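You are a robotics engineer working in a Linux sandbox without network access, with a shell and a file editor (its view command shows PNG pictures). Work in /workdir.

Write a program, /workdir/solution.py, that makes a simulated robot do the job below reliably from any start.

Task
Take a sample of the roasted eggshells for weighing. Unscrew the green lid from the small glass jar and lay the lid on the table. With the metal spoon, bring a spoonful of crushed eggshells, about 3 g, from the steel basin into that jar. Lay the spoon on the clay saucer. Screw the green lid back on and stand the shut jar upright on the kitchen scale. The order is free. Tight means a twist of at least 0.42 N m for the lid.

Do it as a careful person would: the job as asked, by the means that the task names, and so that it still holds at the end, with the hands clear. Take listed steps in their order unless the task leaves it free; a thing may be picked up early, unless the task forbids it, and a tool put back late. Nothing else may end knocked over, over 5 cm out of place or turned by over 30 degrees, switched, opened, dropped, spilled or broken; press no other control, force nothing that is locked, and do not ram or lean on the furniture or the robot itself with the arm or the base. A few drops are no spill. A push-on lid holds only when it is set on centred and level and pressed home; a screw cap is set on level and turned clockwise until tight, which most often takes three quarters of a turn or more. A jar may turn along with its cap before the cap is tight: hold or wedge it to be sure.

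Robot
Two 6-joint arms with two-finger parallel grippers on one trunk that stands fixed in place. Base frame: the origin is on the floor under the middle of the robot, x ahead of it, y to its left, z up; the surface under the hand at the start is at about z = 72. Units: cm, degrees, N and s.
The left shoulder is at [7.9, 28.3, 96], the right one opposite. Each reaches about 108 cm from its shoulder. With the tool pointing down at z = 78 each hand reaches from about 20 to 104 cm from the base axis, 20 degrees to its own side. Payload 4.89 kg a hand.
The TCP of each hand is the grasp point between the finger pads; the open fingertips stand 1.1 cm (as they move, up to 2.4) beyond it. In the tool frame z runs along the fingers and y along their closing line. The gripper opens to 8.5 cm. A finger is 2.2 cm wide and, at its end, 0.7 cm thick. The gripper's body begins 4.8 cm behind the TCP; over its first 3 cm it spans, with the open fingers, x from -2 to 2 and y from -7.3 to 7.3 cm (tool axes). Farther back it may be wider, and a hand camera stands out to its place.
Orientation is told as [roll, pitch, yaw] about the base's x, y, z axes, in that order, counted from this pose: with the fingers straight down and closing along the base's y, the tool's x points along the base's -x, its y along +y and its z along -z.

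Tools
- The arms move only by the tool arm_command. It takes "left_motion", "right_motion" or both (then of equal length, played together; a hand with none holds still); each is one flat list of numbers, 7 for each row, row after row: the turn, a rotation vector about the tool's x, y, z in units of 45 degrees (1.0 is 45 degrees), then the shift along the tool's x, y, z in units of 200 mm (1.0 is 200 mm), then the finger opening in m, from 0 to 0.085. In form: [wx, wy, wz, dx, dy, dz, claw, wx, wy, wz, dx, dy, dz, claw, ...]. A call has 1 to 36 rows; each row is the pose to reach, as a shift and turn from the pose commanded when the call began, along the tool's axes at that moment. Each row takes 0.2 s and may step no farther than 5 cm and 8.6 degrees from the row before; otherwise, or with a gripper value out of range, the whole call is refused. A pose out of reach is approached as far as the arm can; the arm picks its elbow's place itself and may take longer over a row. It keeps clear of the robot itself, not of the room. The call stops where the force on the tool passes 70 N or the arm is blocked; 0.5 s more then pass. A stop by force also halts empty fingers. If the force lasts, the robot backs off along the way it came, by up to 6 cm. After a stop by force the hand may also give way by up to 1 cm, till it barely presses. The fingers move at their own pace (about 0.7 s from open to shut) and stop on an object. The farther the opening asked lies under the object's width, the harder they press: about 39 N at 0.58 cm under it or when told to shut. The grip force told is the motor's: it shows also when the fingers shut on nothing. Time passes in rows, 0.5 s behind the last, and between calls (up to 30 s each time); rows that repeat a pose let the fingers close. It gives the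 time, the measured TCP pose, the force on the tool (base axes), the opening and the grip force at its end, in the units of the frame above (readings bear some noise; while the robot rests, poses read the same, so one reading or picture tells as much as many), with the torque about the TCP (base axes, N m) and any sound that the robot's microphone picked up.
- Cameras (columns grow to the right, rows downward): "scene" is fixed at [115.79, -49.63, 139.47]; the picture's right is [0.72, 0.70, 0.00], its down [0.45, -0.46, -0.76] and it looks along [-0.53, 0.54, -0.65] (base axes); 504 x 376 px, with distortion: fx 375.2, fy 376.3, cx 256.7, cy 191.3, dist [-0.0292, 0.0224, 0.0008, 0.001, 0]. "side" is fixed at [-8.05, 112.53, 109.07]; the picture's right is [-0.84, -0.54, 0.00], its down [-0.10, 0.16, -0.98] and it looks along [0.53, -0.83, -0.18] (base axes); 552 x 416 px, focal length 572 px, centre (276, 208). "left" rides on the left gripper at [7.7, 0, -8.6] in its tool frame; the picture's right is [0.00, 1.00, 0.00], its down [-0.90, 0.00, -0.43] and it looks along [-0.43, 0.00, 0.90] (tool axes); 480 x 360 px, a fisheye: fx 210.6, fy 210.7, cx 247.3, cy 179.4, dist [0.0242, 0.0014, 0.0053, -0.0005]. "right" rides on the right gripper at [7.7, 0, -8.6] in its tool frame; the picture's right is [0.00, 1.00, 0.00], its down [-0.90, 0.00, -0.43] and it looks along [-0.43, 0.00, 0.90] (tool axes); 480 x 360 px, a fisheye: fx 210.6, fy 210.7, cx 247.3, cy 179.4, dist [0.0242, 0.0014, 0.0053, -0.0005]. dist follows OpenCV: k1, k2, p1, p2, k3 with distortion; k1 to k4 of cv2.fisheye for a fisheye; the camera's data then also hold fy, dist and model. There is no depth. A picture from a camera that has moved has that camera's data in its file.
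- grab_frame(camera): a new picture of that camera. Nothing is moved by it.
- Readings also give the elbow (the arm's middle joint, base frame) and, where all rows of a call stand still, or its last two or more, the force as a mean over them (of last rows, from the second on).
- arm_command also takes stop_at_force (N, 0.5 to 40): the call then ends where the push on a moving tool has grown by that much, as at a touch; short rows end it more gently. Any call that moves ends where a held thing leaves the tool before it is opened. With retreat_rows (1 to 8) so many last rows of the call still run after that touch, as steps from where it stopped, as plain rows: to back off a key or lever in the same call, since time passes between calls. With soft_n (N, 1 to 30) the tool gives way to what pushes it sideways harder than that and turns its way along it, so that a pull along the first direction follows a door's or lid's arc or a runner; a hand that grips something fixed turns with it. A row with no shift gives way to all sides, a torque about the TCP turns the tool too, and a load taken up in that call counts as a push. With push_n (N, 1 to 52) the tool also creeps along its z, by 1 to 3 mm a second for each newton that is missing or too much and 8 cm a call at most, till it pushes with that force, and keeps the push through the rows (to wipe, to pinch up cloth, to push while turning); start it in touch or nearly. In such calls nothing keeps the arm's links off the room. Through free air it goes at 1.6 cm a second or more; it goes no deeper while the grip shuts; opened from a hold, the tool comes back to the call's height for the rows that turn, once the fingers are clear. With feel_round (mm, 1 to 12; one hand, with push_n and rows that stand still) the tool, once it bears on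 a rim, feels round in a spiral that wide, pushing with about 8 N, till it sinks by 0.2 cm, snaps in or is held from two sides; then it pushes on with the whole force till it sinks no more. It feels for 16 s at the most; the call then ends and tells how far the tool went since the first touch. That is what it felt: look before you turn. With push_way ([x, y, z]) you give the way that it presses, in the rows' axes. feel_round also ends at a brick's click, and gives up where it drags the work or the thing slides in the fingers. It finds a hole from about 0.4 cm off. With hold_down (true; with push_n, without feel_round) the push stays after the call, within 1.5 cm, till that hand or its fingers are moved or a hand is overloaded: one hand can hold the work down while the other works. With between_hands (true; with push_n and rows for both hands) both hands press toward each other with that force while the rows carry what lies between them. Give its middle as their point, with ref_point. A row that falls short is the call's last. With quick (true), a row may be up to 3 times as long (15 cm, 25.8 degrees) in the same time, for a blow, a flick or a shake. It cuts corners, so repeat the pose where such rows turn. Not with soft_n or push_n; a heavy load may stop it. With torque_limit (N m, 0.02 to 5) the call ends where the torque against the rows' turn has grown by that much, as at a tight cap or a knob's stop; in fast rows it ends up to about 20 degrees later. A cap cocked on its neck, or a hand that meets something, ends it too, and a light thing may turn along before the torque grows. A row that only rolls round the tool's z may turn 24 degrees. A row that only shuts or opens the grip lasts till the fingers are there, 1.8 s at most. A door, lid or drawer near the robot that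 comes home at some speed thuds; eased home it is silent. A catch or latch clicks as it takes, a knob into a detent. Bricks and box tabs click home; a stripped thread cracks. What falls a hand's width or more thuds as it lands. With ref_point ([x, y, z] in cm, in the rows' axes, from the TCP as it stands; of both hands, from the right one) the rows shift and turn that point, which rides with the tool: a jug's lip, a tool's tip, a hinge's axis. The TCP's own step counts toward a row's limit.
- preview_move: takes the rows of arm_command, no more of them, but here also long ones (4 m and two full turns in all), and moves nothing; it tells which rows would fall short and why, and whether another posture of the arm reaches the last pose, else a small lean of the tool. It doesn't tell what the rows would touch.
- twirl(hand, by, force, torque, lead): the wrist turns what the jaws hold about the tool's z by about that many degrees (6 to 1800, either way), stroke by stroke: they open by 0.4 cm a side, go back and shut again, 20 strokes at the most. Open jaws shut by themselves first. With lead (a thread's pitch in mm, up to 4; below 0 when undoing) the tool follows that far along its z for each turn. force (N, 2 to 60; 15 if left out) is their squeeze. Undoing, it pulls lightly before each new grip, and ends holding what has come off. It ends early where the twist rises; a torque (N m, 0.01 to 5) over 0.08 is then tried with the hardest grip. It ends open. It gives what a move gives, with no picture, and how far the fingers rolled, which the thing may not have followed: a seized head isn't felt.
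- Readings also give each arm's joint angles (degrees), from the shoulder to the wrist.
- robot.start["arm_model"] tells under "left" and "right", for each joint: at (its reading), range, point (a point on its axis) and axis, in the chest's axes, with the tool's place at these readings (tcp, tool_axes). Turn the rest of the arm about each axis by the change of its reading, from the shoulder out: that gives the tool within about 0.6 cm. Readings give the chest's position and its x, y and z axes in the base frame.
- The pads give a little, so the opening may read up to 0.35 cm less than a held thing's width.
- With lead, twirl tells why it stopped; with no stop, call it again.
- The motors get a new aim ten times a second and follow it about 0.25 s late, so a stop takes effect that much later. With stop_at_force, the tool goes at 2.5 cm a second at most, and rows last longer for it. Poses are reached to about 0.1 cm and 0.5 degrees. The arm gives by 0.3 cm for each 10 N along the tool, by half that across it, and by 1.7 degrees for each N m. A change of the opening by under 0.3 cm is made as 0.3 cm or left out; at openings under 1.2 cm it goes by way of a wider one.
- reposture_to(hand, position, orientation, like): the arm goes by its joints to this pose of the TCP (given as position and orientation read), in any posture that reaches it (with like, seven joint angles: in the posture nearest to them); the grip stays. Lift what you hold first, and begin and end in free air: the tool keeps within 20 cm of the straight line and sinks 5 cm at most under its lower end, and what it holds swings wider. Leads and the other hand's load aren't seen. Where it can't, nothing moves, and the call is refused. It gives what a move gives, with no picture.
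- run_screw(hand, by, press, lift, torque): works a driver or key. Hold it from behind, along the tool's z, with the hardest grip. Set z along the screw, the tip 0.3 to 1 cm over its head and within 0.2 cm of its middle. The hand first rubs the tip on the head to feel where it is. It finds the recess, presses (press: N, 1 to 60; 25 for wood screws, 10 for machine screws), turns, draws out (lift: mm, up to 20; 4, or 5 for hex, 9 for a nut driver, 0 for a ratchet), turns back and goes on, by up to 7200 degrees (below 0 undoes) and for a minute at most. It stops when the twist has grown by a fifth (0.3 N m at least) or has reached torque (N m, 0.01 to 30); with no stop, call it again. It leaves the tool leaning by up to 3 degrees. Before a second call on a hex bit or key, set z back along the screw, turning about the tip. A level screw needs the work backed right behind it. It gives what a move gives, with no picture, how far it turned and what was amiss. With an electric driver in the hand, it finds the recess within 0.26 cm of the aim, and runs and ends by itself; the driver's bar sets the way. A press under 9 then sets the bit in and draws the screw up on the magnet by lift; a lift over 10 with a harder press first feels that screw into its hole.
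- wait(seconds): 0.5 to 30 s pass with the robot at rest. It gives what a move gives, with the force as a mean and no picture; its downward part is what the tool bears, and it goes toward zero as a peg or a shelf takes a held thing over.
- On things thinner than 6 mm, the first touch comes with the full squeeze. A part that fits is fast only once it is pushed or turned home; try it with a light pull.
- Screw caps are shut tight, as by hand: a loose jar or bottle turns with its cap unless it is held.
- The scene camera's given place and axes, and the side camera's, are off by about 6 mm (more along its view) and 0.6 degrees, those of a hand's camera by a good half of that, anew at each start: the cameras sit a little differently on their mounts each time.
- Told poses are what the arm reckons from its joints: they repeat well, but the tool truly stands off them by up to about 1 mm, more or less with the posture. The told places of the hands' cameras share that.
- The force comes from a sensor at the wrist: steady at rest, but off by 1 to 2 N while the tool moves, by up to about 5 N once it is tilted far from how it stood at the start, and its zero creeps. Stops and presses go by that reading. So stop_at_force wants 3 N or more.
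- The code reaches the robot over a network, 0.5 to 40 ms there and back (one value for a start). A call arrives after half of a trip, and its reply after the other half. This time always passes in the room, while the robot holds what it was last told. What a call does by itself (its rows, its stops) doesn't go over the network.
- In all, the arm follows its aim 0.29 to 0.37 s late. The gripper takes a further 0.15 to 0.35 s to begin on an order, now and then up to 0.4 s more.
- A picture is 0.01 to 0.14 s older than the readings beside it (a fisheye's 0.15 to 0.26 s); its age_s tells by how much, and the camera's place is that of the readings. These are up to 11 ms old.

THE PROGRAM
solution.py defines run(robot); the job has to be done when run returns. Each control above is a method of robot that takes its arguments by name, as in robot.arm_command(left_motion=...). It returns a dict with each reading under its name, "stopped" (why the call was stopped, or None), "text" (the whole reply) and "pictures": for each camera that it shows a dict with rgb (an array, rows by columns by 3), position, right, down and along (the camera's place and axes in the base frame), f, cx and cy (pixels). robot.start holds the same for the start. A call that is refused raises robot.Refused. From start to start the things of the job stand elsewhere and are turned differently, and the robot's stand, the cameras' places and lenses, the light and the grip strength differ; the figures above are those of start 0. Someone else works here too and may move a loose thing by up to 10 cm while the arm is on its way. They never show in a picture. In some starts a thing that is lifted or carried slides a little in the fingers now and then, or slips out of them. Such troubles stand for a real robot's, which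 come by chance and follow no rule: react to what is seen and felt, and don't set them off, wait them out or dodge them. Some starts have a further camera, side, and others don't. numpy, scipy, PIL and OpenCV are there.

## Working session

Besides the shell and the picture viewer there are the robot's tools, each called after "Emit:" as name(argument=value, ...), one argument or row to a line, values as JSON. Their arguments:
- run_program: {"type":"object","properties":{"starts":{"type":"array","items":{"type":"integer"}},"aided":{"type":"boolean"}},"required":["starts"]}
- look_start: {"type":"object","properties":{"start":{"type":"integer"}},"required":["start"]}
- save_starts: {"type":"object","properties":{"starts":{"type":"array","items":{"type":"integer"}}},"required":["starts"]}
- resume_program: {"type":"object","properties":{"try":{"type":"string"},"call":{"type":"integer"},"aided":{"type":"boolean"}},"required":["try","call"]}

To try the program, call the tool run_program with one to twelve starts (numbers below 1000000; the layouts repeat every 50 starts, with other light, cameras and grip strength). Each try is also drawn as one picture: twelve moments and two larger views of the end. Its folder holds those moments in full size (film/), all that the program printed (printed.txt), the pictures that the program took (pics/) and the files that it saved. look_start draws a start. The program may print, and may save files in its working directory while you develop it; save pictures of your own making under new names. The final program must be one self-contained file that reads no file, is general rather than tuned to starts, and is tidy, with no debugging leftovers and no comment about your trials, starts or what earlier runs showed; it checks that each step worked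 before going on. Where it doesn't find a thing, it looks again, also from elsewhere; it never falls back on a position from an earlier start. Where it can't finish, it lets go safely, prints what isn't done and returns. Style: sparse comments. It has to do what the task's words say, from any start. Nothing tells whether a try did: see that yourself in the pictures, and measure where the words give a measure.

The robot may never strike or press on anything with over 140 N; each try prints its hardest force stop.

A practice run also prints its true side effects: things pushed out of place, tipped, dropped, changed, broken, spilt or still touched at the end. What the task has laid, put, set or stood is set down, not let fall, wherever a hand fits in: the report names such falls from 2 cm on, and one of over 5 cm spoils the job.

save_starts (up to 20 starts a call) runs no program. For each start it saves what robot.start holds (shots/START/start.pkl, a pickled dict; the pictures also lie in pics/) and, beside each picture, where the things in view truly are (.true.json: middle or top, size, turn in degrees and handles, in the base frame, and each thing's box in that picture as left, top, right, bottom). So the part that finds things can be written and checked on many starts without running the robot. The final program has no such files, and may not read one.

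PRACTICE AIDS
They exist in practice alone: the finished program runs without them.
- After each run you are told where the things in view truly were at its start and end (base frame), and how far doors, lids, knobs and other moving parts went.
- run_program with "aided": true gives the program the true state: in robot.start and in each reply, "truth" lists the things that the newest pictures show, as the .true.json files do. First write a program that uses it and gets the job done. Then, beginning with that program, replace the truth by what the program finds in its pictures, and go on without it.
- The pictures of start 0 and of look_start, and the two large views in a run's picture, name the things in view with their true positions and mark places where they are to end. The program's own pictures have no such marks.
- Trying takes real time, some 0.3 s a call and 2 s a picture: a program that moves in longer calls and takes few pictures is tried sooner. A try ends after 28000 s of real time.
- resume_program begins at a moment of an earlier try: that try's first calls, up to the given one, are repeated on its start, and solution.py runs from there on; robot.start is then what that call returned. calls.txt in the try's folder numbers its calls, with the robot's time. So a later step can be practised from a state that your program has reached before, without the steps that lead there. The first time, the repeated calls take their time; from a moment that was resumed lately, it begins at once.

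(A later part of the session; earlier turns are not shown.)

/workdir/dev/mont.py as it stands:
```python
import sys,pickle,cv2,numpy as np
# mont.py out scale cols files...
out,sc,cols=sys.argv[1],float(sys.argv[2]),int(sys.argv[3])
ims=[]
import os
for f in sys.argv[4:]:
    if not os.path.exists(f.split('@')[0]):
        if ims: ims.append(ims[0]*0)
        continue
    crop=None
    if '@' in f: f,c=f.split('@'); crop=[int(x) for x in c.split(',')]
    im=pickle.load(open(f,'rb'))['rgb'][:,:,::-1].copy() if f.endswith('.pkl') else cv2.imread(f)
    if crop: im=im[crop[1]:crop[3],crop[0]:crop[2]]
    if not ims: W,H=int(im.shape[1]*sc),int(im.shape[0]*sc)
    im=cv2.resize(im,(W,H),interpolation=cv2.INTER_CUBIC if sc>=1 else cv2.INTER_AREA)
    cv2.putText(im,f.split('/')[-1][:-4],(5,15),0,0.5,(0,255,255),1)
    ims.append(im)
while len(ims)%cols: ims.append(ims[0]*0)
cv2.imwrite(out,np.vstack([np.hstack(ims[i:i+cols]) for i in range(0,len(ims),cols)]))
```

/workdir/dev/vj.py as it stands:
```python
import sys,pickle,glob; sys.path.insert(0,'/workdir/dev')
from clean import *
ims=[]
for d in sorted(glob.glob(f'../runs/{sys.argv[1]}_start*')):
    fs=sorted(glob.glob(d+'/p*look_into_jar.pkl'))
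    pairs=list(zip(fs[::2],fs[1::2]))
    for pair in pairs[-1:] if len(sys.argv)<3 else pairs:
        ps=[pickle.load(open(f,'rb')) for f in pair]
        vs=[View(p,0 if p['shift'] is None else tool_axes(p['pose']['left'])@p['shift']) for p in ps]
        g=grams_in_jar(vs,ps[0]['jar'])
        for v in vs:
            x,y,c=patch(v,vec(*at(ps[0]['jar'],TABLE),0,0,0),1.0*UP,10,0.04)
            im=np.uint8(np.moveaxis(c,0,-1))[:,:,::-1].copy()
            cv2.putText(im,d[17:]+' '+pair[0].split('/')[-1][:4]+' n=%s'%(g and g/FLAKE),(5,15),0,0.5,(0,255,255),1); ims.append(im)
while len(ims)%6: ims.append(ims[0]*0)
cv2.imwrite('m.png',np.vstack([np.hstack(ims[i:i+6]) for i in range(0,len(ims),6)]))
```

```bash
cd /workdir/dev; sed -n 301,630p src/d_job.py; cat src/z_dev.py; cat build.sh
```

```text
        left.travel(self.jar + 3 * UP, STROKE_FROM, 0)
        slack = self.grip_top(STROKE_FROM, 0.6)
        if left.read('width') < LID_WIDTHS[0]:
            self.yield_to_neck(slack)
            self.yield_to_neck(self.grip_top(STROKE_TO, 0.6))
            self.set_lid_on()
        elif self.lift_lid(slack):
            raise Setback('the lid lay loose on the jar')
        left.release()
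        self.screw_tight()
        left.move(self.jar + 4.5 * UP)
        seen = find(left.look(), LID, self.jar, 3)
        if self.lid_turn < 150 or seen is None or np.linalg.norm(seen.fitted - self.jar) > 0.8:
            self.open_jar()
            raise Setback('the lid did not run home on its thread')

    # ------------------------------------------------------------ the spoon

    def spoon_span(self):
        return [self.spoon.place + side * SPOON_TIP[0] * way(self.spoon.yaw) for side in (-1, 1)]

    def left_yaw(self, yaw, place):
        """The same turn, counted within the range of the wrist."""
        return wrap(yaw, bearing(place - self.shoulder) + 15)

    def spoon_stance(self, lean):
        """A yaw at which the hand can reach the handle; a leaning hand needs its camera over the bowl."""
        for turn in (180, 0) if lean == 0 else (180,):
            yaw = self.left_yaw(self.spoon.yaw + turn, self.spoon.place)
            if self.left.reaches(self.left.goal(self.spoon.place + 2 * UP, yaw, lean)):
                return yaw
        return None

    def take_spoon(self, lean, forward=0.0):
        """Returns False if the handle is out of reach with that lean."""
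        left, height = self.left, CRUISE
        for _ in range(8):
            yaw = self.spoon_stance(lean)
            if yaw is None:
                return False
            left.travel(at(self.spoon.place, CRUISE), yaw, lean)
            if height < CRUISE:
                left.move(at(self.spoon.place, height), stop_at_force=6)
            seen = find(left.look(), SPOON, self.spoon.place, 12)
            there = seen and apart(seen.place, self.spoon.place) < 1.5 and abs(wrap(seen.yaw - self.spoon.yaw)) < 8
            self.spoon = seen or self.search(left, SPOON, 'spoon', TABLE, self.spoon.place)
            if there and height < CRUISE:
                break
            height = LOW if there else CRUISE
        else:
            raise Setback('the spoon could not be located')
        fingertips_down = TABLE + 2.35 + lean / 120
        left.claw = 0.0
        left.move(at(self.spoon.place + forward * way(self.spoon.yaw), TABLE + 5),
                  yaw + wrap(2 * (self.spoon.yaw - yaw)) / 2, step=0.3)
        # A spoon that lies askew would roll over in the grip: press its handle level first.
        left.touch(fingertips_down + 1.0 + 0.14 * forward)
        left.move(left.aim[:3] + 0.5 * UP, step=0.25)
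        left.grip(2.4)
        if left.touch(fingertips_down) > 0.5:
            raise Setback('the fingers do not get down beside the handle')
        left.move(left.aim[:3] + 0.15 * UP)
        left.grasp('spoon', HANDLE_WIDTHS)
        self.spoon_offset = (at(left.pose, TABLE) - forward * way(self.spoon.yaw) - left.pose[:3]) @ tool_axes(left.pose)
        self.spoon_lean, self.spoon_turn = lean, 180 * round((left.aim[3] - self.spoon.yaw) / 180)
        left.move(left.aim[:3] + 4 * UP, step=1.5)
        return True

    def spoon_pose(self, point, heading, dip, local=SPOON_TIP):
        """The hand's pose that brings a point of the held spoon, by default its tip, to a place."""
        pose = vec(0, 0, 0, self.left_yaw(heading + self.spoon_turn, point), self.spoon_lean - dip, 0)
        pose[:3] = point - turned([heading, dip, 0]) @ local - tool_axes(pose) @ self.spoon_offset
        return pose

    def lying_pose(self, place, heading):
        return self.spoon_pose(at(place, TABLE), heading, 0, np.zeros(3))

    def carry_spoon(self, pose, above):
        """Keeps low over the table where the way is free."""
        obstacles = [(self.basin, 22), ([self.basin + vec(0, y, 0) for y in (-60, 40)], 11),
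                     (right_hand_span(self.jar) if self.steadied else self.jar, 11)]
        spans = [[step[:3] + end * way(step[3] - self.spoon_turn) for end in (-8, SPOON_TIP[0])]
                 for step in line(self.left.aim, pose)]
        free = all(gap_between(span, thing) > margin for span in spans for thing, margin in obstacles)
        self.left.travel(pose[:3] + above * UP, *pose[3:5], height=LOW if free else CRUISE)

    def lay_spoon(self, pose):
        self.carry_spoon(pose, 2)
        self.left.touch(pose[2])
        self.left.release(2.4)
        self.left.move(self.left.aim[:3] + 4 * UP, step=1.5)
        self.left.claw = OPEN
        self.left.rise()

    def park_spoon(self):
        heading = 75.0
        others = [place for place in (self.jar, self.lid) if place is not None]

        def room(place):
            span = [place - 7 * way(heading), place + 13 * way(heading)]
            return min(11, *(gap_between(other, span) for other in others))

        place = max((at(self.work_place(), TABLE) + vec(-9, y, 0) for y in (23, 28, 33)), key=room)
        self.spoon = Sighting(place, heading, 0, place)
        self.lay_spoon(self.lying_pose(place, heading))

    def slide_spoon(self):
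        """Close by the trunk the hand cannot stand over the handle: the open fingers sweep it farther out."""
        left, outward = self.left, wrap(2 * self.spoon.yaw + 180) / 2
        behind = self.spoon.place + 1.5 * way(self.spoon.yaw) - 3.2 * way(outward)
        left.travel(at(behind, TABLE + 5), outward, SPOON_LEAN)
        left.move(at(behind, TABLE + 1.75), step=0.5, stop_at_force=4)
        left.play(line(left.aim, left.goal(left.aim[:3] + 13 * way(outward)), 0.5), stop_at_force=6)
        left.move(left.aim[:3] - 2 * way(outward))
        self.spoon = self.search(left, SPOON, 'spoon', TABLE, left.aim)

    def shift_spoon(self):
        if not self.take_spoon(0):
            self.slide_spoon()
            if not self.take_spoon(0):
                raise Setback('the spoon is out of reach')
        self.park_spoon()

    def take_spoon_leaning(self, forward=0.0):
        if not self.take_spoon(SPOON_LEAN, forward):
            self.shift_spoon()
            if not self.take_spoon(SPOON_LEAN, forward):
                raise Setback('the spoon is out of reach')

    def put_spoon_away(self):
        left, middle = self.left, vec(6.2, 0, 0)
        self.right_hand_aside()
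        self.take_spoon_leaning(forward=2.0)

        def resting_pose():
            outward = bearing(self.saucer - self.shoulder)
            for turn in (45, 70, 30, 100, -30, -60):
                pose = self.spoon_pose(at(self.saucer, TABLE + 1.3), outward + turn, 7, middle)
                if left.reaches(pose):
                    return pose
            raise Setback('the saucer is out of reach')

        self.carry_spoon(resting_pose(), 4)
        height = 11
        for _ in range(6):
            pose = resting_pose()
            left.travel(pose[:3] + height * UP, *pose[3:5])
            seen = find(left.look(), SAUCER, self.saucer, 13)
            if seen is None and height > 4:
                self.park_spoon()
                self.saucer = self.search(self.right, SAUCER, 'saucer', TABLE, self.saucer).place
                raise Setback('the saucer has moved')
            there = seen and apart(seen.place, self.saucer) < 1.5
            self.saucer = seen.place if seen else self.saucer
            if there and height == 4:
                break
            height = 4 if there else 11
        pose = resting_pose()
        self.lay_spoon(pose)
        self.spoon = (find(left.look(), SPOON, self.saucer + 1.7 * UP, 15)
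                      or self.search(left, SPOON, 'spoon', TABLE, self.saucer))
        if apart(self.spoon.place + middle[0] * way(self.spoon.yaw), self.saucer) > 3:
            raise Setback('the spoon is not on the saucer')

    # ------------------------------------------------------------ the sample

    def sweep(self, *stations, step=2.5):
        """Leads the spoon's tip through stations, each a place and the spoon's dip."""
        left = self.left
        dip = self.spoon_lean - left.aim[4]
        tip = left.aim[:3] + tool_axes(left.aim) @ self.spoon_offset + turned([SCOOP_HEADING, dip, 0]) @ SPOON_TIP
        path = through([vec(*place, dip) for place, dip in ((tip, dip), *stations)], step=step, turn=7)
        left.follow([self.spoon_pose(station[:3], SCOOP_HEADING, station[3]) for station in path])

    def over_heap(self, z=HEAP_TOP + 6.5):
        return at(self.basin, z) - 7 * way(SCOOP_HEADING - 15)

    def view_spoon(self):
        """A picture of the held spoon against the heap, and the pose that it should have."""
        self.sweep((self.over_heap(), -12))
        view, hand = self.left.look(), self.left.pose
        return view, vec(*hand[:3] + tool_axes(hand) @ self.spoon_offset, hand[3] + 180, self.spoon_lean - hand[4], 0)

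    def check_spoon(self):
        """Finds how the empty spoon sits in the fingers now."""
        pose, hand = find_held_spoon(*self.view_spoon()), self.left.pose
        if pose is None or self.left.read('width') < HANDLE_WIDTHS[0]:
            raise Setback('the spoon has slipped')
        self.spoon_offset, self.spoon_lean = (pose[:3] - hand[:3]) @ tool_axes(hand), pose[4] + hand[4]
        if abs(self.spoon_lean - SPOON_LEAN) > 15:
            raise Setback('the spoon has turned in the fingers')

    def scoop(self, depth):
        spot = self.basin - 7 * way(SCOOP_HEADING - (0, 45, -35)[self.scoops % 3])
        self.scoops += 1

        def sunk(ahead, by):
            place = spot + ahead * way(SCOOP_HEADING)
            return at(place, HEAP_TOP - HEAP_SLOPE * apart(place, self.basin) - by)

        self.spoon_laden = True
        self.sweep((sunk(-2.3, -3), 35))
        self.sweep((sunk(-1, depth), 35), (sunk(1, depth), 20), (sunk(1.5, -2), 5),
                   (self.over_heap(), -5), (self.over_heap(), -25), step=1.3)

    def tip_back(self):
        place = at(self.basin, HEAP_TOP - 3) - 11.5 * way(SCOOP_HEADING - 10)
        self.sweep((place + 3 * UP, 25))
        self.spoon_laden = False
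        self.sweep((place, 60), *[(place, 76)] * 3, (self.over_heap(), 30))

    def measure_out(self, have):
        """Scoops till the spoon holds a good part of what the sample lacks, and no more."""
        depth_per_gram, wanted = 0.13, SAMPLE - have
        for attempt in range(12):
            self.check_spoon()
            self.scoop(self.skim_depth + depth_per_gram * wanted)
            grams = grams_on_spoon(*self.view_spoon())
            self.skim_depth += 0.03 + 0.7 * depth_per_gram * np.clip(wanted - grams, -3, 3)
            if max(FLAKE / 2, wanted / (2 + attempt / 2)) < grams < MOST_SAMPLE - have:
                return
            if grams > FLAKE / 2:
                self.tip_back()
        raise Setback('no spoonful of the right size was got')

    def pour(self):
        def mouth(ahead, above):
            return self.jar + ahead * way(SCOOP_HEADING) + above * UP

        self.sweep((self.over_heap(), 3), (mouth(5, 5), 3), (mouth(3, 2.5), 3), (mouth(2.2, 0.8), 15),
                   (mouth(1.6, -0.5), 28), (mouth(1.4, -2), 45), (mouth(1.2, -3), 60),
                   *[(mouth(0.3, -3.3), 92)] * 3, step=1.0)
        self.sweep((mouth(0.3, 4), 85), (mouth(3, 6), 20))

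    def look_into_jar(self):
        """A hand that holds the spoon is rolled aside, so that the spoon hides nothing."""
        left, views = self.left, []
        for aside in (-1.2, 1.2):
            pose = vec(0, 0, 0, self.left_yaw(SCOOP_HEADING + 180, self.jar), 25, 21 if left.load else 0)
            pose[:3] = self.jar + 17 * UP + aside * way(SCOOP_HEADING + 90) - tool_axes(pose) @ CAMERA
            left.follow(through(left.route(pose), step=3.0))
            views.append(left.look())
        grams = grams_in_jar(views, self.jar)
        if grams is None:
            raise Setback('the bottom of the jar is not to be seen')
        return grams

    def fill_jar(self):
        left = self.left
        have = self.look_into_jar() if self.scoops else 0.0
        for _ in range(5):
            if have >= LEAST_SAMPLE:
                return self.free_hands()
            if left.load is None:
                self.take_spoon_leaning()
                self.carry_spoon(self.lying_pose(self.jar + vec(-7, 18, 0), 60), 4)
            pose = self.spoon_pose(self.over_heap(), SCOOP_HEADING, 0)
            left.travel(pose[:3], *pose[3:5], height=CRUISE + 2)
            self.measure_out(have)
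            self.pour()
            self.spoon_laden = False
            have = self.look_into_jar()
        raise Setback('too little has come into the jar')

    # ------------------------------------------------------------ the whole

    def free_hands(self):
        """Sets down what a hand still carries and lifts it clear; the steadied jar stays held."""
        for hand in [self.left] if self.steadied else [self.left, self.right]:
            hand.rest()
            held = hand.load if hand.read('width') > 0.15 else None
            if held == 'spoon':
                if self.spoon_laden:
                    hand.rise(hand.aim[2] + 5)
                    self.sweep((self.over_heap(), 0))
                    self.tip_back()
                self.park_spoon()
            elif held == 'lid':
                self.lay_lid()
            elif held == 'jar':
                hand.touch(JAR_TOP + 0.1, force=4)
            if hand.claw < OPEN:
                hand.release(min(OPEN, hand.read('width') + 1.5))
            hand.rise()
            hand.release()
        if not self.steadied:
            self.right_hand_aside()

    def attempt(self, name, step, tries=5):
        for _ in range(tries):
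            try:
                step()
                return True
            except (Setback, self.robot.Refused) as trouble:
                print(f'Trying to {name}: {trouble}.')
            for _ in range(2):
                try:
                    self.free_hands()
                    break
                except (Setback, self.robot.Refused) as trouble:
                    print(f'Freeing the hands: {trouble}.')
        return False

    def run(self):
        steps = [('find the things', self.survey),
                 ('make room beside the basin', self.clear_work_place),
                 ('steady the jar', self.steady_jar),
                 ('take the lid off', self.open_jar),
                 ('spoon the sample into the jar', self.fill_jar),
                 ('screw the lid on', self.shut_jar),
                 ('stand the jar on the scale', self.weigh_jar),
                 ('lay the spoon on the saucer', self.put_spoon_away)]
        while steps and self.attempt(*steps[0]):
            steps.pop(0)
        self.left.rise(CRUISE + 6)
        self.let_go_of_jar()
        print('Not done: ' + '; '.join(name for name, _ in steps) + '.' if steps else 'Done.')


def run(robot):
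    Job(robot).run()


# ======== development logging
import pickle, traceback, sys
np.set_printoptions(precision=2, suppress=True, linewidth=220)
import builtins
LOG = open('log.txt', 'w', buffering=1)
def print(*a):
    builtins.print(*a, file=LOG)
    if str(a[0]).startswith(('Try', 'Free', 'Not', 'Done', 'tail')): builtins.print(*a)
class Spy:
    def __init__(s, robot): s.r = robot; s.start = robot.start; s.Refused = robot.Refused; s.n = 0; s.last = robot.start; s.truth = None
    def __getattr__(s, name):
        def call(**kw):
            r = getattr(s.r, name)(**kw); s.n += 1
            who = [f.name for f in traceback.extract_stack() if f.name in Job.__dict__ and f.name not in ('run','attempt')]
            tag = f'{s.n} ' + '>'.join(who[-2:])
            if name == 'grab_frame':
                d = dict(r['pictures'][kw['camera']]); h = getattr(JOB, kw['camera'])
                d.update(pose={'left': JOB.left.pose, 'right': JOB.right.pose}, truth=r.get('truth'), shift=h.camera_shift, hand=h.name, jar=JOB.jar, held=(JOB.spoon_offset, JOB.spoon_lean))
                s.truth = r.get('truth')
                if type(s.r).__name__ != 'Mock': pickle.dump(d, open(f'p{s.n:03d}_{who[-1] if who else "end"}.pkl', 'wb'))
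                print(tag, 'PIC')
            elif name == 'preview_move':
                if 'fall short' in r['text']: print(tag, 'PREVIEW', r['text'][:140])
            else:
                s.last = r
                if name == 'arm_command':
                    h = 'left' if 'left_motion' in kw else 'right'
                    x = [l[:170] for l in r['text'].split('\n') if not l.startswith(('left_', 'right_', 'time', 'chest', 'truth', 'left joints', 'right joints'))]
                    print(tag, 't', r['time'], h[0], r[h+'_position'], r[h+'_orientation'], 'F', r[h+'_contact_force'], 'Tz', r[h+'_wrist_torque'][2], 'w', r[h+'_width'], r[h+'_finger_force'], *(['!!', x] if x else []))
            return r
        return call
def _true(name):
    for t in SPY.truth or []:
        if t['name'] == name and not (name == 'lid' and t['size'][0] > 9): return t
_find, _gs, _gj, _held = find, grams_on_spoon, grams_in_jar, find_held_spoon
def find(view, shape, around, reach):
    s = _find(view, shape, around, reach)
    name = [n for k, n in ((LID, 'lid'), (SPOON, 'spoon'), (SCALE, 'kitchen scale'), (BASIN, 'steel basin'), (SAUCER, 'plant saucer')) if k.points is shape.points][0]
    t = _true(name); x = ''
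    if t:
        c = vec(*t['centre']) - (3*way(t['yaw']) if name == 'spoon' else 0)
        x = f"TRUE {c} yaw {t['yaw']} tilt {t['tilt']}" + (f" ERR {(s.place-c)[:2]}" if s else '')
    print('    FIND', name, s and f'{s.place} yaw {s.yaw:.1f} score {s.score:.2f} z {s.fitted[2]:.2f}', x)
    return s
def find_held_spoon(view, pose):
    r = _held(view, pose); t = _true('spoon'); t = t and (t['centre'], t['yaw'], t['tilt'])
    if r is None: print('    HELD none', t)
    else: print('    HELD', r, 'change', r-pose, 'score %.2f' % match(view, HELD_SPOON, r[None], .1)[0], 'mid', r[:3]+turned(r[3:])@vec(3,0,.9), t)
    return r
def grams_on_spoon(view, pose):
    g = _gs(view, pose); print('    FLAKES spoon %.2f skim %.2f scoop %d' % (g / FLAKE, JOB.skim_depth, JOB.scoops)); return g
def grams_in_jar(view, jar):
    g = _gj(view, jar); print('    FLAKES jar', g and g / FLAKE); return g
def run(robot):
    global JOB, SPY
    robot.start.setdefault('arm_model', {'left': {'point': [[6, 42, 0]]}, 'right': {'point': [[6, -42, 0]]}})
    SPY = Spy(robot); JOB = Job(SPY); JOB.run()
    try:
        JOB.left.travel(vec(50, 20, 100), -90, 0); JOB.left.look(); JOB.right.travel(at(JOB.pan - vec(9, 0, 0), 92), 0, 0, height=98); JOB.right.look()
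    except Exception as e: print('tail', e)

#!/bin/bash
cd /workdir/dev/src
cat a_base.py b_vision.py c_hand.py d_job.py > ../clean.py
if [ "$1" = dev ]; then cat ../clean.py z_dev.py > /workdir/solution.py; else cp ../clean.py /workdir/solution.py; fi
```

```bash
cd /workdir/dev; ./sm 016 60 | grep -E "start(16|7):" ; python vj.py 016; cp m.png m_jar016.png; for d in ../runs/016_*; do ls $d/p*_end.pkl|tail -1; done > f.txt; python mont.py m.png 0.8 4 $(cat f.txt); cat f.txt
```

```text
== 016_start16: [65 make room beside the basin: the left arm stopped: it fell sh] [106 make room beside the basin: the left arm stopped: it fell sh] s6.7(1.10) JAR=6.0@250 s5.0(1.18) s4.0(1.10) s0.0(1.07) s0.0(1.16) s4.6(1.26) s0.4(1.20) s4.9(1.29) s0.2(1.22) s1.4(1.31) JAR=8.0@340 [478 Done.] 
== 016_start7: s9.8(1.10) s3.3(1.07) JAR=5.0@155 s7.7(1.26) s0.0(1.13) s0.0(1.26) s0.0(1.39) s3.8(1.52) JAR=5.0@207 [211 spoon the sample into the jar: the spoon has turned in the f] JAR=5.0@225 s0.1(1.53) s3.6(1.66) JAR=6.0@269 s0.3(1.66) s3.0(1.75) JAR=9.0@295 [433 Done.] 
../runs/016_start1/p324_end.pkl
../runs/016_start16/p484_end.pkl
../runs/016_start19/p294_end.pkl
../runs/016_start22/p287_end.pkl
../runs/016_start26/p322_end.pkl
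../runs/016_start27/p314_end.pkl
../runs/016_start36/p367_end.pkl
../runs/016_start37/p287_end.pkl
../runs/016_start58/p382_end.pkl
../runs/016_start68/p302_end.pkl
../runs/016_start7/p439_end.pkl
../runs/016_start71/p322_end.pkl
```

View /workdir/dev/m.png

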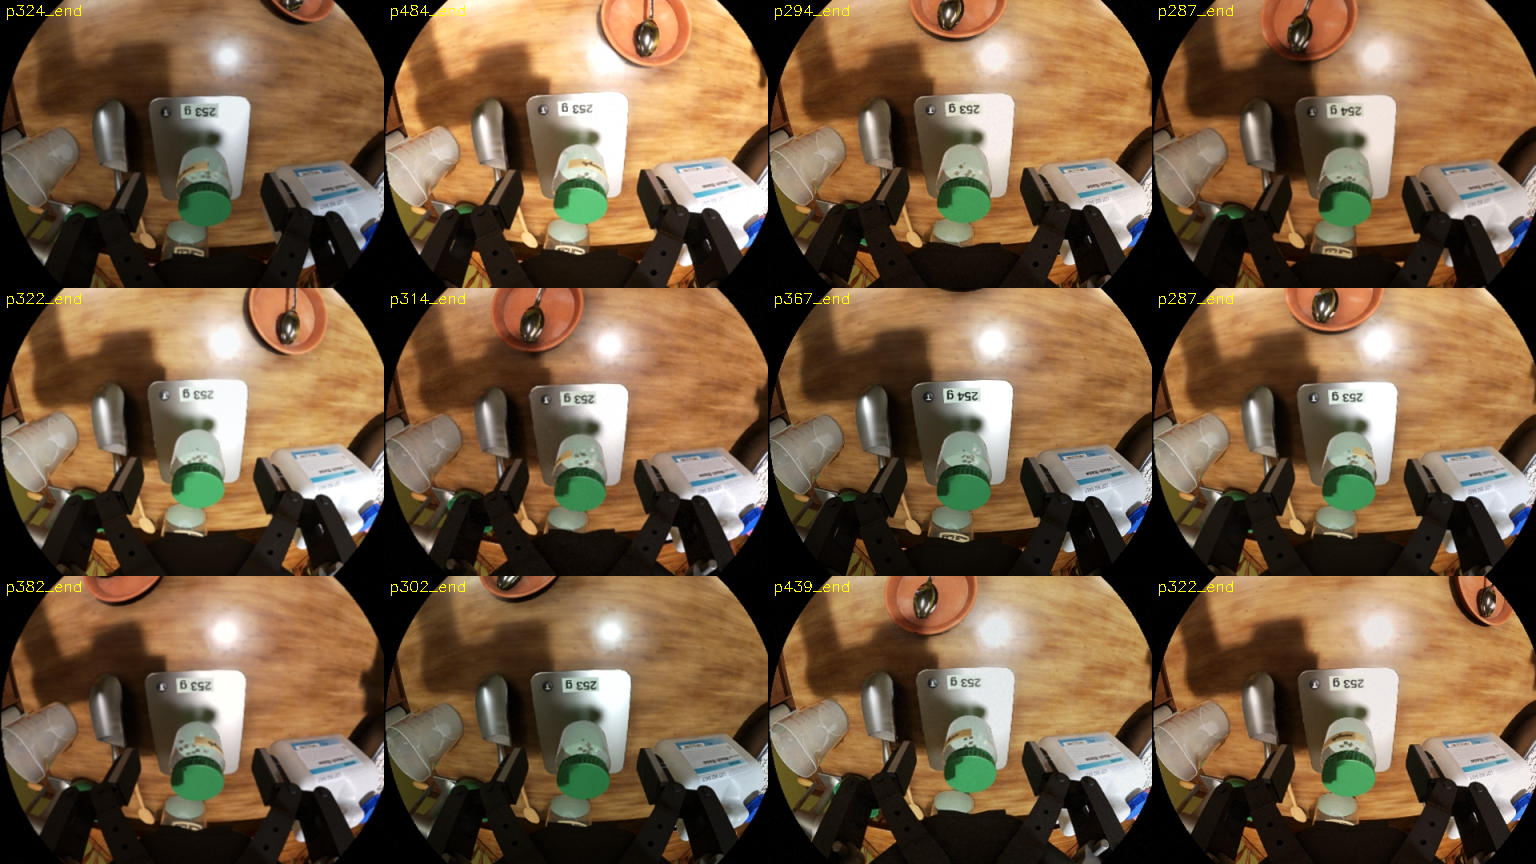

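View /workdir/dev/m_jar016.png

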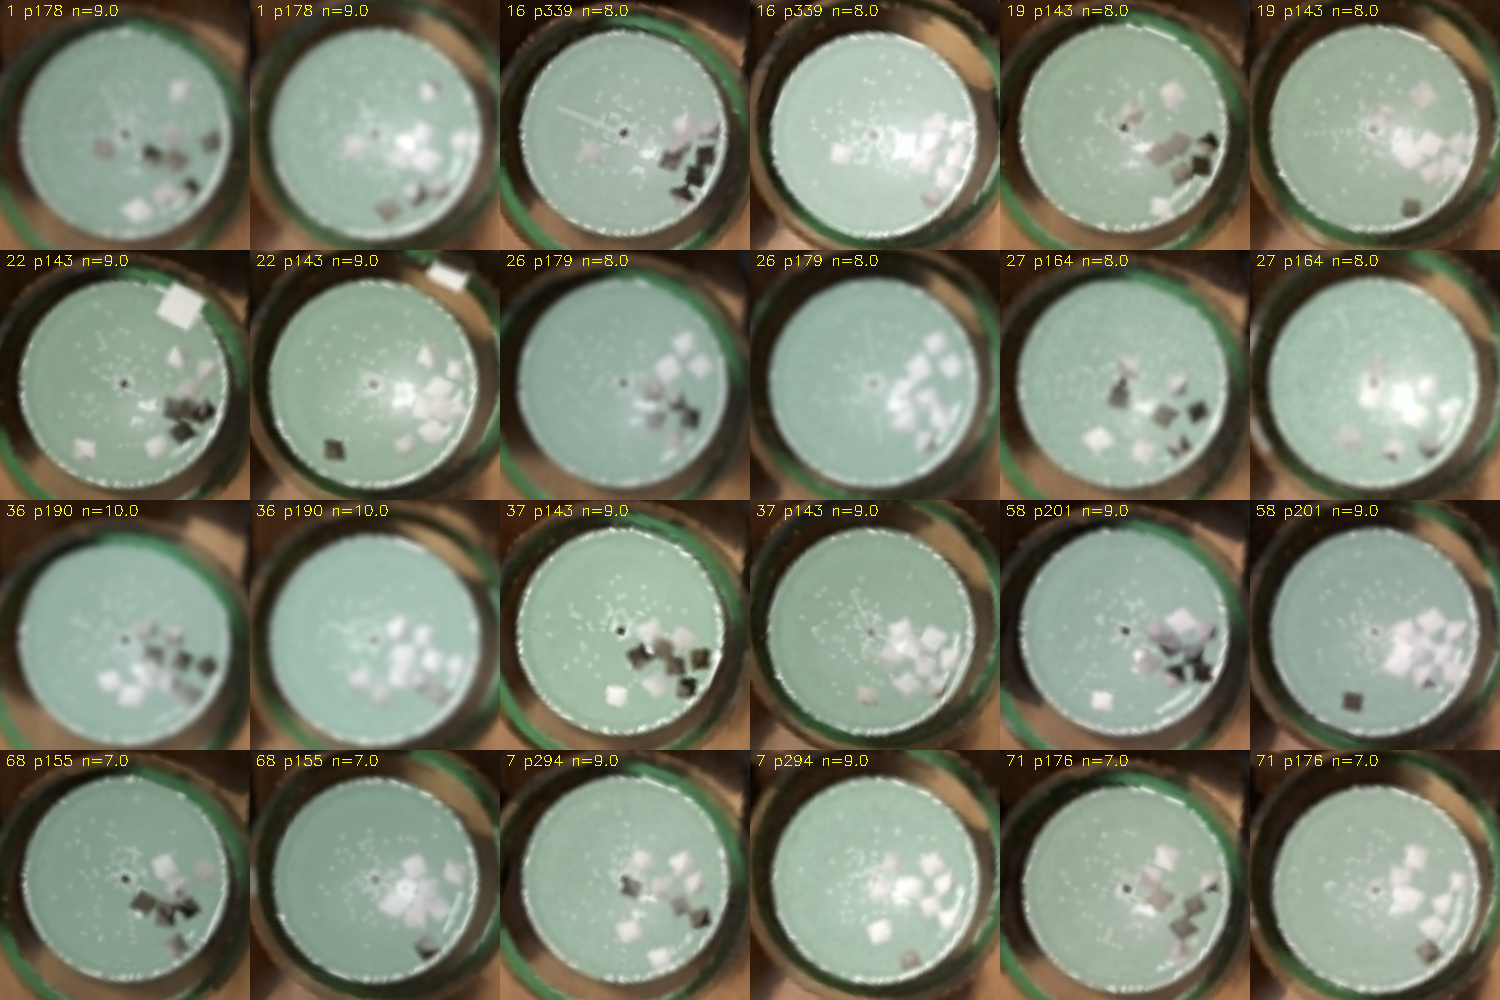

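```bash
cd /workdir/dev; ./lg 016_start16 28 150 | cut -c1-200 | grep -v " PIC" | head -150
```

```text
 FIND lid [51.77 17.7 83.1 ] yaw 0.0 score 0.48 z 83.03 TRUE [52. 17.2 82.4] yaw -116.0 tilt 0 ERR [-0.23 0.5 ]
30 hover_over_lid t 28.6 l [51.78 17.74 87.62] [-0.1 0.2 -0.2] F [0.4 0.1 0.1] Tz -0.01 w 8.53 0.0
 FIND lid [51.98 16.95 83.1 ] yaw 0.0 score 0.49 z 83.07 TRUE [52. 17.2 82.4] yaw -116.0 tilt 0 ERR [-0.02 -0.25]
34 search t 32.1 l [52.03 32.06 98.01] [-0.1 19.9 -0.1] F [-0.4 0.7 0.6] Tz 0.02 w 8.53 0.0
 FIND spoon [28.36 45.41 72. ] yaw -1.0 score 0.28 z 72.00 TRUE [40.39 48.22 72.9 ] yaw 84.0 tilt 0 ERR [-12.03 -2.8 ]
38 search t 36.2 l [66.0 27.96 101.98] [0.2 5.2 -0.1] F [-0.1 0.3 0.0] Tz -0.05 w 8.53 0.1
 FIND spoon None TRUE [40.39 48.22 72.9 ] yaw 84.0 tilt 0
42 search t 40.8 l [47.94 48.05 97.98] [-0.2 20.0 0.0] F [-0.1 0.4 1.3] Tz 0.03 w 8.53 0.0
 FIND spoon [40.44 48.2 72. ] yaw 82.2 score 0.27 z 72.00 TRUE [40.39 48.22 72.9 ] yaw 84.0 tilt 0 ERR [ 0.06 -0.02]
46 search t 45.8 l [42.01 18.06 95.96] [0.0 15.1 0.2] F [-0.1 1.7 1.2] Tz 0.03 w 8.53 0.0
 FIND spoon None TRUE [40.39 48.22 72.9 ] yaw 84.0 tilt 0
50 search t 49.7 l [54.03 8.01 97.93] [0.0 20.0 -0.1] F [-0.7 1.1 0.9] Tz 0.02 w 8.53 0.0
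 FIND spoon None TRUE [40.39 48.22 72.9 ] yaw 84.0 tilt 0
54 search t 53.7 l [66.01 8.02 101.99] [0.0 15.1 -0.1] F [-1.0 1.4 0.9] Tz 0.06 w 8.53 0.1
 FIND spoon None TRUE [40.39 48.22 72.9 ] yaw 84.0 tilt 0
58 search t 58.3 l [51.99 -13.99 99.99] [0.2 19.7 -0.1] F [0.0 1.6 0.6] Tz 0.04 w 8.53 0.1
 FIND spoon None TRUE [40.39 48.22 72.9 ] yaw 84.0 tilt 0
61 spoon_stance PREVIEW left hand would fall short: row 5 6 7 (row 5: the arm would meet the robot's body; short by 2.0 cm and 5.0 degrees; no clear posture reach
62 spoon_stance PREVIEW left hand would fall short: row 7 (row 7: the arm would meet the robot's body; short by 10.9 cm and 0.0 degrees; another posture of the arm 
63 spoon_stance PREVIEW left hand would fall short: row 7 (row 7: the arm would meet the robot's body; short by 10.9 cm and 0.0 degrees; another posture of the arm 
64 slide_spoon t 65.1 l [29.85 42.19 77.01] [0.0 30.3 89.2] F [0.5 1.9 0.2] Tz -0.03 w 8.53 0.0
65 slide_spoon t 66.6 l [29.82 42.23 75.65] [0.0 30.1 89.2] F [0.3 1.9 1.0] Tz -0.01 w 8.53 0.1 !! ["left hand out of reach approached as far as the arm can: row 4 (row 4: the arm would meet the robot
Trying to make room beside the basin: the left arm stopped: it fell short.
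67 free_hands t 69.3 l [29.8 42.13 88.09] [-0.1 29.9 89.2] F [0.8 1.8 -0.7] Tz -0.04 w 8.53 0.0
68 free_hands t 70.2 l [29.82 42.14 88.09] [0.0 30.1 89.2] F [0.9 2.0 -0.8] Tz -0.04 w 8.53 0.0
70 free_hands t 72.2 r [48.0 -67.95 101.99] [-0.1 0.2 0.2] F [0.0 -0.3 -0.2] Tz 0.01 w 8.53 0.1
71 hover_over_lid t 75.9 l [52.01 16.93 87.61] [0.1 0.0 -0.1] F [-0.1 0.7 -0.1] Tz 0.0 w 8.53 0.0
 FIND lid [51.97 16.98 83.1 ] yaw 0.0 score 0.50 z 83.00 TRUE [52. 17.2 82.4] yaw -116.0 tilt 0 ERR [-0.03 -0.22]
75 search t 79.4 l [51.96 31.98 98.08] [-0.1 19.8 -0.1] F [0.6 1.0 0.4] Tz 0.03 w 8.53 0.0
 FIND spoon [28.29 45.43 72. ] yaw -1.7 score 0.27 z 72.00 TRUE [40.39 48.22 72.9 ] yaw 84.0 tilt 0 ERR [-12.1 -2.78]
79 search t 83.4 l [66.01 27.96 101.96] [0.0 5.0 -0.2] F [0.0 0.6 0.0] Tz -0.03 w 8.53 0.0
 FIND spoon None TRUE [40.39 48.22 72.9 ] yaw 84.0 tilt 0
83 search t 88.1 l [47.98 48.05 98.0] [-0.1 20.0 -0.1] F [0.3 0.2 1.5] Tz 0.01 w 8.53 0.1
 FIND spoon [40.47 48.2 72. ] yaw 82.2 score 0.26 z 72.00 TRUE [40.39 48.22 72.9 ] yaw 84.0 tilt 0 ERR [ 0.08 -0.02]
87 search t 93.0 l [41.98 18.0 96.0] [-0.1 15.1 0.1] F [0.0 1.7 0.2] Tz 0.08 w 8.53 0.0
 FIND spoon None TRUE [40.39 48.22 72.9 ] yaw 84.0 tilt 0
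91 search t 97.0 l [54.02 8.07 98.0] [-0.1 19.9 0.0] F [0.1 2.0 0.1] Tz 0.08 w 8.53 0.0
 FIND spoon None TRUE [40.39 48.22 72.9 ] yaw 84.0 tilt 0
95 search t 101.2 l [66.04 8.07 101.97] [-0.1 15.1 0.0] F [-0.2 0.9 0.8] Tz 0.03 w 8.53 0.1
 FIND spoon None TRUE [40.39 48.22 72.9 ] yaw 84.0 tilt 0
99 search t 105.9 l [52.01 -13.97 99.98] [0.1 20.1 -0.1] F [0.2 1.3 0.4] Tz 0.05 w 8.53 0.1
 FIND spoon None TRUE [40.39 48.22 72.9 ] yaw 84.0 tilt 0
102 spoon_stance PREVIEW left hand would fall short: row 5 6 7 (row 5: the arm would meet the robot's body; short by 1.6 cm and 4.0 degrees; no clear posture reach
103 spoon_stance PREVIEW left hand would fall short: row 7 (row 7: the arm would meet the robot's body; short by 10.9 cm and 0.0 degrees; another posture of the arm 
104 spoon_stance PREVIEW left hand would fall short: row 7 (row 7: the arm would meet the robot's body; short by 10.9 cm and 0.0 degrees; another posture of the arm 
105 slide_spoon t 112.8 l [29.72 42.19 77.06] [-0.1 30.3 88.2] F [-0.2 2.2 0.3] Tz 0.02 w 8.53 0.1
106 slide_spoon t 114.3 l [29.73 42.22 75.5] [-0.1 30.2 88.2] F [0.2 2.2 0.7] Tz -0.01 w 8.53 0.0 !! ["left hand out of reach approached as far as the arm can: row 4 (row 4: the arm would meet the rob
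Trying to make room beside the basin: the left arm stopped: it fell short.
108 free_hands t 117.1 l [29.72 42.22 88.1] [-0.2 30.0 88.2] F [0.1 2.5 0.0] Tz -0.02 w 8.53 0.0
109 free_hands t 118.0 l [29.73 42.23 88.1] [-0.1 30.2 88.2] F [0.2 2.6 0.2] Tz -0.02 w 8.53 0.2
111 free_hands t 119.9 r [47.98 -67.97 101.99] [-0.1 0.2 0.2] F [0.1 -0.1 -0.1] Tz 0.0 w 8.53 0.1
112 hover_over_lid t 123.6 l [51.99 17.02 87.63] [0.3 0.2 -0.1] F [-0.1 -0.8 0.3] Tz 0.0 w 8.53 0.2
 FIND lid [51.96 16.98 83.1 ] yaw 0.0 score 0.50 z 82.98 TRUE [52. 17.2 82.4] yaw -116.0 tilt 0 ERR [-0.04 -0.22]
116 search t 127.1 l [52.0 32.04 98.07] [-0.2 20.1 -0.1] F [0.1 0.9 0.8] Tz 0.02 w 8.53 0.1
 FIND spoon [28.3 45.4 72. ] yaw -1.7 score 0.27 z 72.00 TRUE [40.39 48.22 72.9 ] yaw 84.0 tilt 0 ERR [-12.09 -2.82]
120 search t 131.1 l [66.04 27.99 102.07] [-0.1 5.1 -0.1] F [-0.6 -0.6 0.0] Tz 0.01 w 8.53 0.1
 FIND spoon None TRUE [40.39 48.22 72.9 ] yaw 84.0 tilt 0
124 search t 135.8 l [47.99 48.03 98.05] [-0.1 20.2 0.0] F [0.6 0.6 0.1] Tz 0.02 w 8.53 0.1
 FIND spoon [40.37 48.19 72. ] yaw 82.1 score 0.30 z 72.00 TRUE [40.39 48.22 72.9 ] yaw 84.0 tilt 0 ERR [-0.02 -0.03]
128 search t 140.7 l [41.97 18.01 95.99] [0.2 15.1 -0.1] F [-0.2 1.6 0.3] Tz 0.03 w 8.53 0.1
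 FIND spoon None TRUE [40.39 48.22 72.9 ] yaw 84.0 tilt 0
132 search t 144.7 l [53.97 8.06 98.0] [0.0 19.9 -0.2] F [-0.5 1.8 0.5] Tz 0.08 w 8.53 0.1
 FIND spoon None TRUE [40.39 48.22 72.9 ] yaw 84.0 tilt 0
136 search t 148.7 l [66.01 8.03 102.0] [0.0 14.8 -0.2] F [-0.1 0.1 0.1] Tz -0.01 w 8.53 0.1
 FIND spoon None TRUE [40.39 48.22 72.9 ] yaw 84.0 tilt 0
140 search t 153.4 l [51.99 -13.98 100.01] [0.2 20.0 -0.1] F [0.5 2.1 0.6] Tz 0.09 w 8.53 0.1
 FIND spoon None TRUE [40.39 48.22 72.9 ] yaw 84.0 tilt 0
144 hover_over_lid t 158.4 l [51.94 17.03 87.66] [-0.3 0.0 -0.1] F [0.0 -0.1 -0.1] Tz 0.0 w 8.53 0.1
 FIND lid [51.96 16.99 83.1 ] yaw 0.0 score 0.50 z 82.99 TRUE [52. 17.2 82.4] yaw -116.0 tilt 0 ERR [-0.04 -0.21]
147 carry_jar t 160.5 l [51.92 16.97 86.11] [-0.2 0.1 -0.1] F [0.1 -0.2 0.0] Tz -0.01 w 8.53 0.0
148 carry_jar t 162.4 l [51.95 17.0 83.22] [-0.2 0.1 -0.1] F [0.0 -0.6 0.6] Tz 0.01 w 8.53 0.1
149 carry_jar t 164.5 l [51.96 17.04 83.25] [-0.2 0.0 -0.1] F [-0.4 0.7 3.5] Tz -0.01 w 7.16 36.9
150 carry_jar t 167.4 l [63.5 22.82 84.31] [-0.2 0.0 -0.1] F [0.3 -0.7 -2.2] Tz 0.0 w 7.16 36.4
```

```bash
cd /workdir/dev; ./lg 016_start7 125 300 | cut -c1-210 | grep -E "HELD|FLAKES|!!|scoop" | head -90
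```

```text
 HELD [ 63.76 23.08 89.54 28.58 -13.11 0. ] change [ 0.2 0.5 -0.01 -1.22 -1.01 0. ] score 0.47 mid [66.14 24.38 91.09] ([66.1 24.0 91.1] 30.0 12)
 FLAKES spoon 9.82 skim 1.10 scoop 1
 HELD [63.2 22.41 89.52 28.86 -7.58 0. ] change [-0.32 -0.12 -0. -1.24 4.23 0. ] score 0.46 mid [65.7 23.79 90.81] ([65.7 23.4 90.7] 30.0 8)
 FLAKES spoon 3.34 skim 1.07 scoop 2
 FLAKES jar 5.0
 HELD [ 63.62 22.23 89.54 30.51 -12.2 0. ] change [ 0.05 -0.33 -0. 0.51 -0.32 0. ] score 0.48 mid [65.98 23.62 91.05] ([66.0 23.5 90.9] 30.0 11)
 FLAKES spoon 7.67 skim 1.26 scoop 3
 HELD [63.51 22.52 89.52 30.77 -8.15 0. ] change [-0.05 -0.02 0.01 0.87 3.75 0. ] score 0.47 mid [65.95 23.97 90.83] ([65.8 23.8 90.6] 30.0 9)
 FLAKES spoon 0.00 skim 1.13 scoop 4
 HELD [ 63.62 22.55 89.5 30.58 -11.95 0. ] change [ 0.05 -0.01 -0.01 0.38 0.2 0. ] score 0.47 mid [65.99 23.95 91. ] ([65.9 23.7 90.8] 30.0 13)
 FLAKES spoon 0.00 skim 1.26 scoop 5
 HELD [ 63.64 22.62 89.48 30.44 -11.81 0. ] change [ 0.04 0.08 -0. 0.04 0.34 0. ] score 0.47 mid [66.01 24.01 90.98] ([65.8 23.7 90.8] 30.0 13)
 FLAKES spoon 0.00 skim 1.39 scoop 6
 HELD [ 63.53 22.48 89.48 30.52 -11.79 0. ] change [-0.03 -0.07 -0.01 0.42 0.02 0. ] score 0.47 mid [65.9 23.88 90.98] ([65.8 23.7 90.8] 30.0 13)
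 FLAKES spoon 3.76 skim 1.52 scoop 7
 FLAKES jar 5.0
 HELD [62.41 21.97 89.58 30.2 -1.82 0. ] change [-1.17 -0.61 -0.01 0.2 10.27 0. ] score 0.39 mid [64.98 23.46 90.57] ([64.4 23.0 89.9] 30.0 10)
216 lay_spoon t 313.8 l [50.35 50.85 75.39] [-0.3 47.6 -105.1] F [-0.2 -1.7 -0.7] Tz -0.04 w 0.76 30.5 !! [TOUCH]
217 lay_spoon t 314.8 l [50.34 50.83 75.4] [-0.2 47.6 -105.1] F [-0.2 -1.9 -0.4] Tz -0.04 w 0.76 30.7 !! [TOUCH]
 FLAKES jar 5.0
238 take_spoon t 341.9 l [50.02 49.84 75.62] [-0.2 30.1 -104.4] F [-0.4 -0.9 -0.1] Tz -0.05 w 0.0 20.6 !! [TOUCH]
241 take_spoon t 346.2 l [50.03 49.84 74.63] [-0.2 30.1 -104.4] F [-0.6 -1.0 -0.1] Tz -0.07 w 2.41 0.0 !! [TOUCH]
 HELD [ 63.48 22.89 89.61 28.72 -12.07 0. ] change [-0.12 0.33 0.01 -1.38 0.03 0. ] score 0.49 mid [65.88 24.21 91.12] ([65.8 23.8 91.0] 30.0 12)
 FLAKES spoon 0.15 skim 1.53 scoop 8
 HELD [ 63.56 22.49 89.52 28.69 -12.07 0. ] change [-0.01 -0.02 -0.01 -1.21 -0.09 0. ] score 0.48 mid [65.97 23.81 91.03] ([65.9 23.5 90.9] 30.0 12)
 FLAKES spoon 3.64 skim 1.66 scoop 9
 FLAKES jar 6.0
 HELD [62.13 21.74 89.54 28.76 -5.35 0. ] change [-1.43 -0.82 -0.02 -1.04 6.51 0. ] score 0.51 mid [64.67 23.14 90.72] ([64.9 22.9 90.1] 30.0 7)
 FLAKES spoon 0.26 skim 1.66 scoop 10
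 HELD [ 63.55 22.56 89.43 28.92 -12.64 0. ] change [ 0. 0. -0.06 -1.18 -0.69 0. ] score 0.49 mid [65.94 23.88 90.97] ([66.2 23.7 90.4] 30.0 14)
 FLAKES spoon 2.97 skim 1.75 scoop 11
 FLAKES jar 9.0
300 lay_spoon t 443.9 l [50.77 51.57 75.26] [0.0 35.8 -105.1] F [-0.4 -0.9 -0.4] Tz -0.03 w 0.79 30.4 !! [TOUCH]
```

```bash
cd /workdir/dev; ls ../runs/016_start16/*.pkl | head -20 | xargs -n1 basename | tr '\n' ' '; python mont.py m.png 1.0 3 ../runs/016_start16/p036_search.pkl ../runs/016_start16/p044_search.pkl ../runs/016_start16/p040_search.pkl $(ls ../runs/016_start16/*take_spoon.pkl | head -3); ls ../runs/016_start7/*view_spoon.pkl | xargs -n1 basename | tr '\n' ' '; cat mont.py; ls
```

```text
p004_search.pkl p008_search.pkl p013_search.pkl p017_search.pkl p020_hover_over_lid.pkl p023_calibrate.pkl p026_calibrate.pkl p029_calibrate.pkl p032_hover_over_lid.pkl p036_search.pkl p040_search.pkl p044_search.pkl p048_search.pkl p052_search.pkl p056_search.pkl p060_search.pkl p073_hover_over_lid.pkl p077_search.pkl p081_search.pkl p085_search.pkl p133_view_spoon.pkl p138_view_spoon.pkl p143_view_spoon.pkl p148_view_spoon.pkl p161_view_spoon.pkl p166_view_spoon.pkl p171_view_spoon.pkl p176_view_spoon.pkl p179_view_spoon.pkl p184_view_spoon.pkl p187_view_spoon.pkl p192_view_spoon.pkl p195_view_spoon.pkl p200_view_spoon.pkl p213_view_spoon.pkl p249_view_spoon.pkl p254_view_spoon.pkl p257_view_spoon.pkl p262_view_spoon.pkl p275_view_spoon.pkl p280_view_spoon.pkl p283_view_spoon.pkl p288_view_spoon.pkl import sys,pickle,cv2,numpy as np
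# mont.py out scale cols files...
out,sc,cols=sys.argv[1],float(sys.argv[2]),int(sys.argv[3])
ims=[]
import os
for f in sys.argv[4:]:
    if not os.path.exists(f.split('@')[0]):
        if ims: ims.append(ims[0]*0)
        continue
    crop=None
    if '@' in f: f,c=f.split('@'); crop=[int(x) for x in c.split(',')]
    im=pickle.load(open(f,'rb'))['rgb'][:,:,::-1].copy() if f.endswith('.pkl') else cv2.imread(f)
    if crop: im=im[crop[1]:crop[3],crop[0]:crop[2]]
    if not ims: W,H=int(im.shape[1]*sc),int(im.shape[0]*sc)
    im=cv2.resize(im,(W,H),interpolation=cv2.INTER_CUBIC if sc>=1 else cv2.INTER_AREA)
    cv2.putText(im,f.split('/')[-1][:-4],(5,15),0,0.5,(0,255,255),1)
    ims.append(im)
while len(ims)%cols: ims.append(ims[0]*0)
cv2.imwrite(out,np.vstack([np.hstack(ims[i:i+cols]) for i in range(0,len(ims),cols)]))
build.sh
cam.py
clean.py
common.py
e.py
e1.py
e2.py
e3.py
e4.py
e5.py
e6.py
e7.py
e8.py
ed.py
f.txt
f0.pk
f1.pk
fing.py
fing2.py
heap.py
ik.py
lay.py
lay2.py
lg
lib0.py
lib1.py
log.txt
m.png
m2.png
m_jar016.png
m_left0.png
m_right0.png
m_scene0.png
m_scene1.png
m_side0.png
mock.py
mont.py
o1.txt
o2.txt
sm
spgeo.py
src
src_v1
src_v2
t.py
t2.py
topkl.py
vfeat.py
vh.py
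vj.py
vj2.py
vj3.py
vneg.py
vs.py
vt.py
x_lid.py
x_probe.py
```

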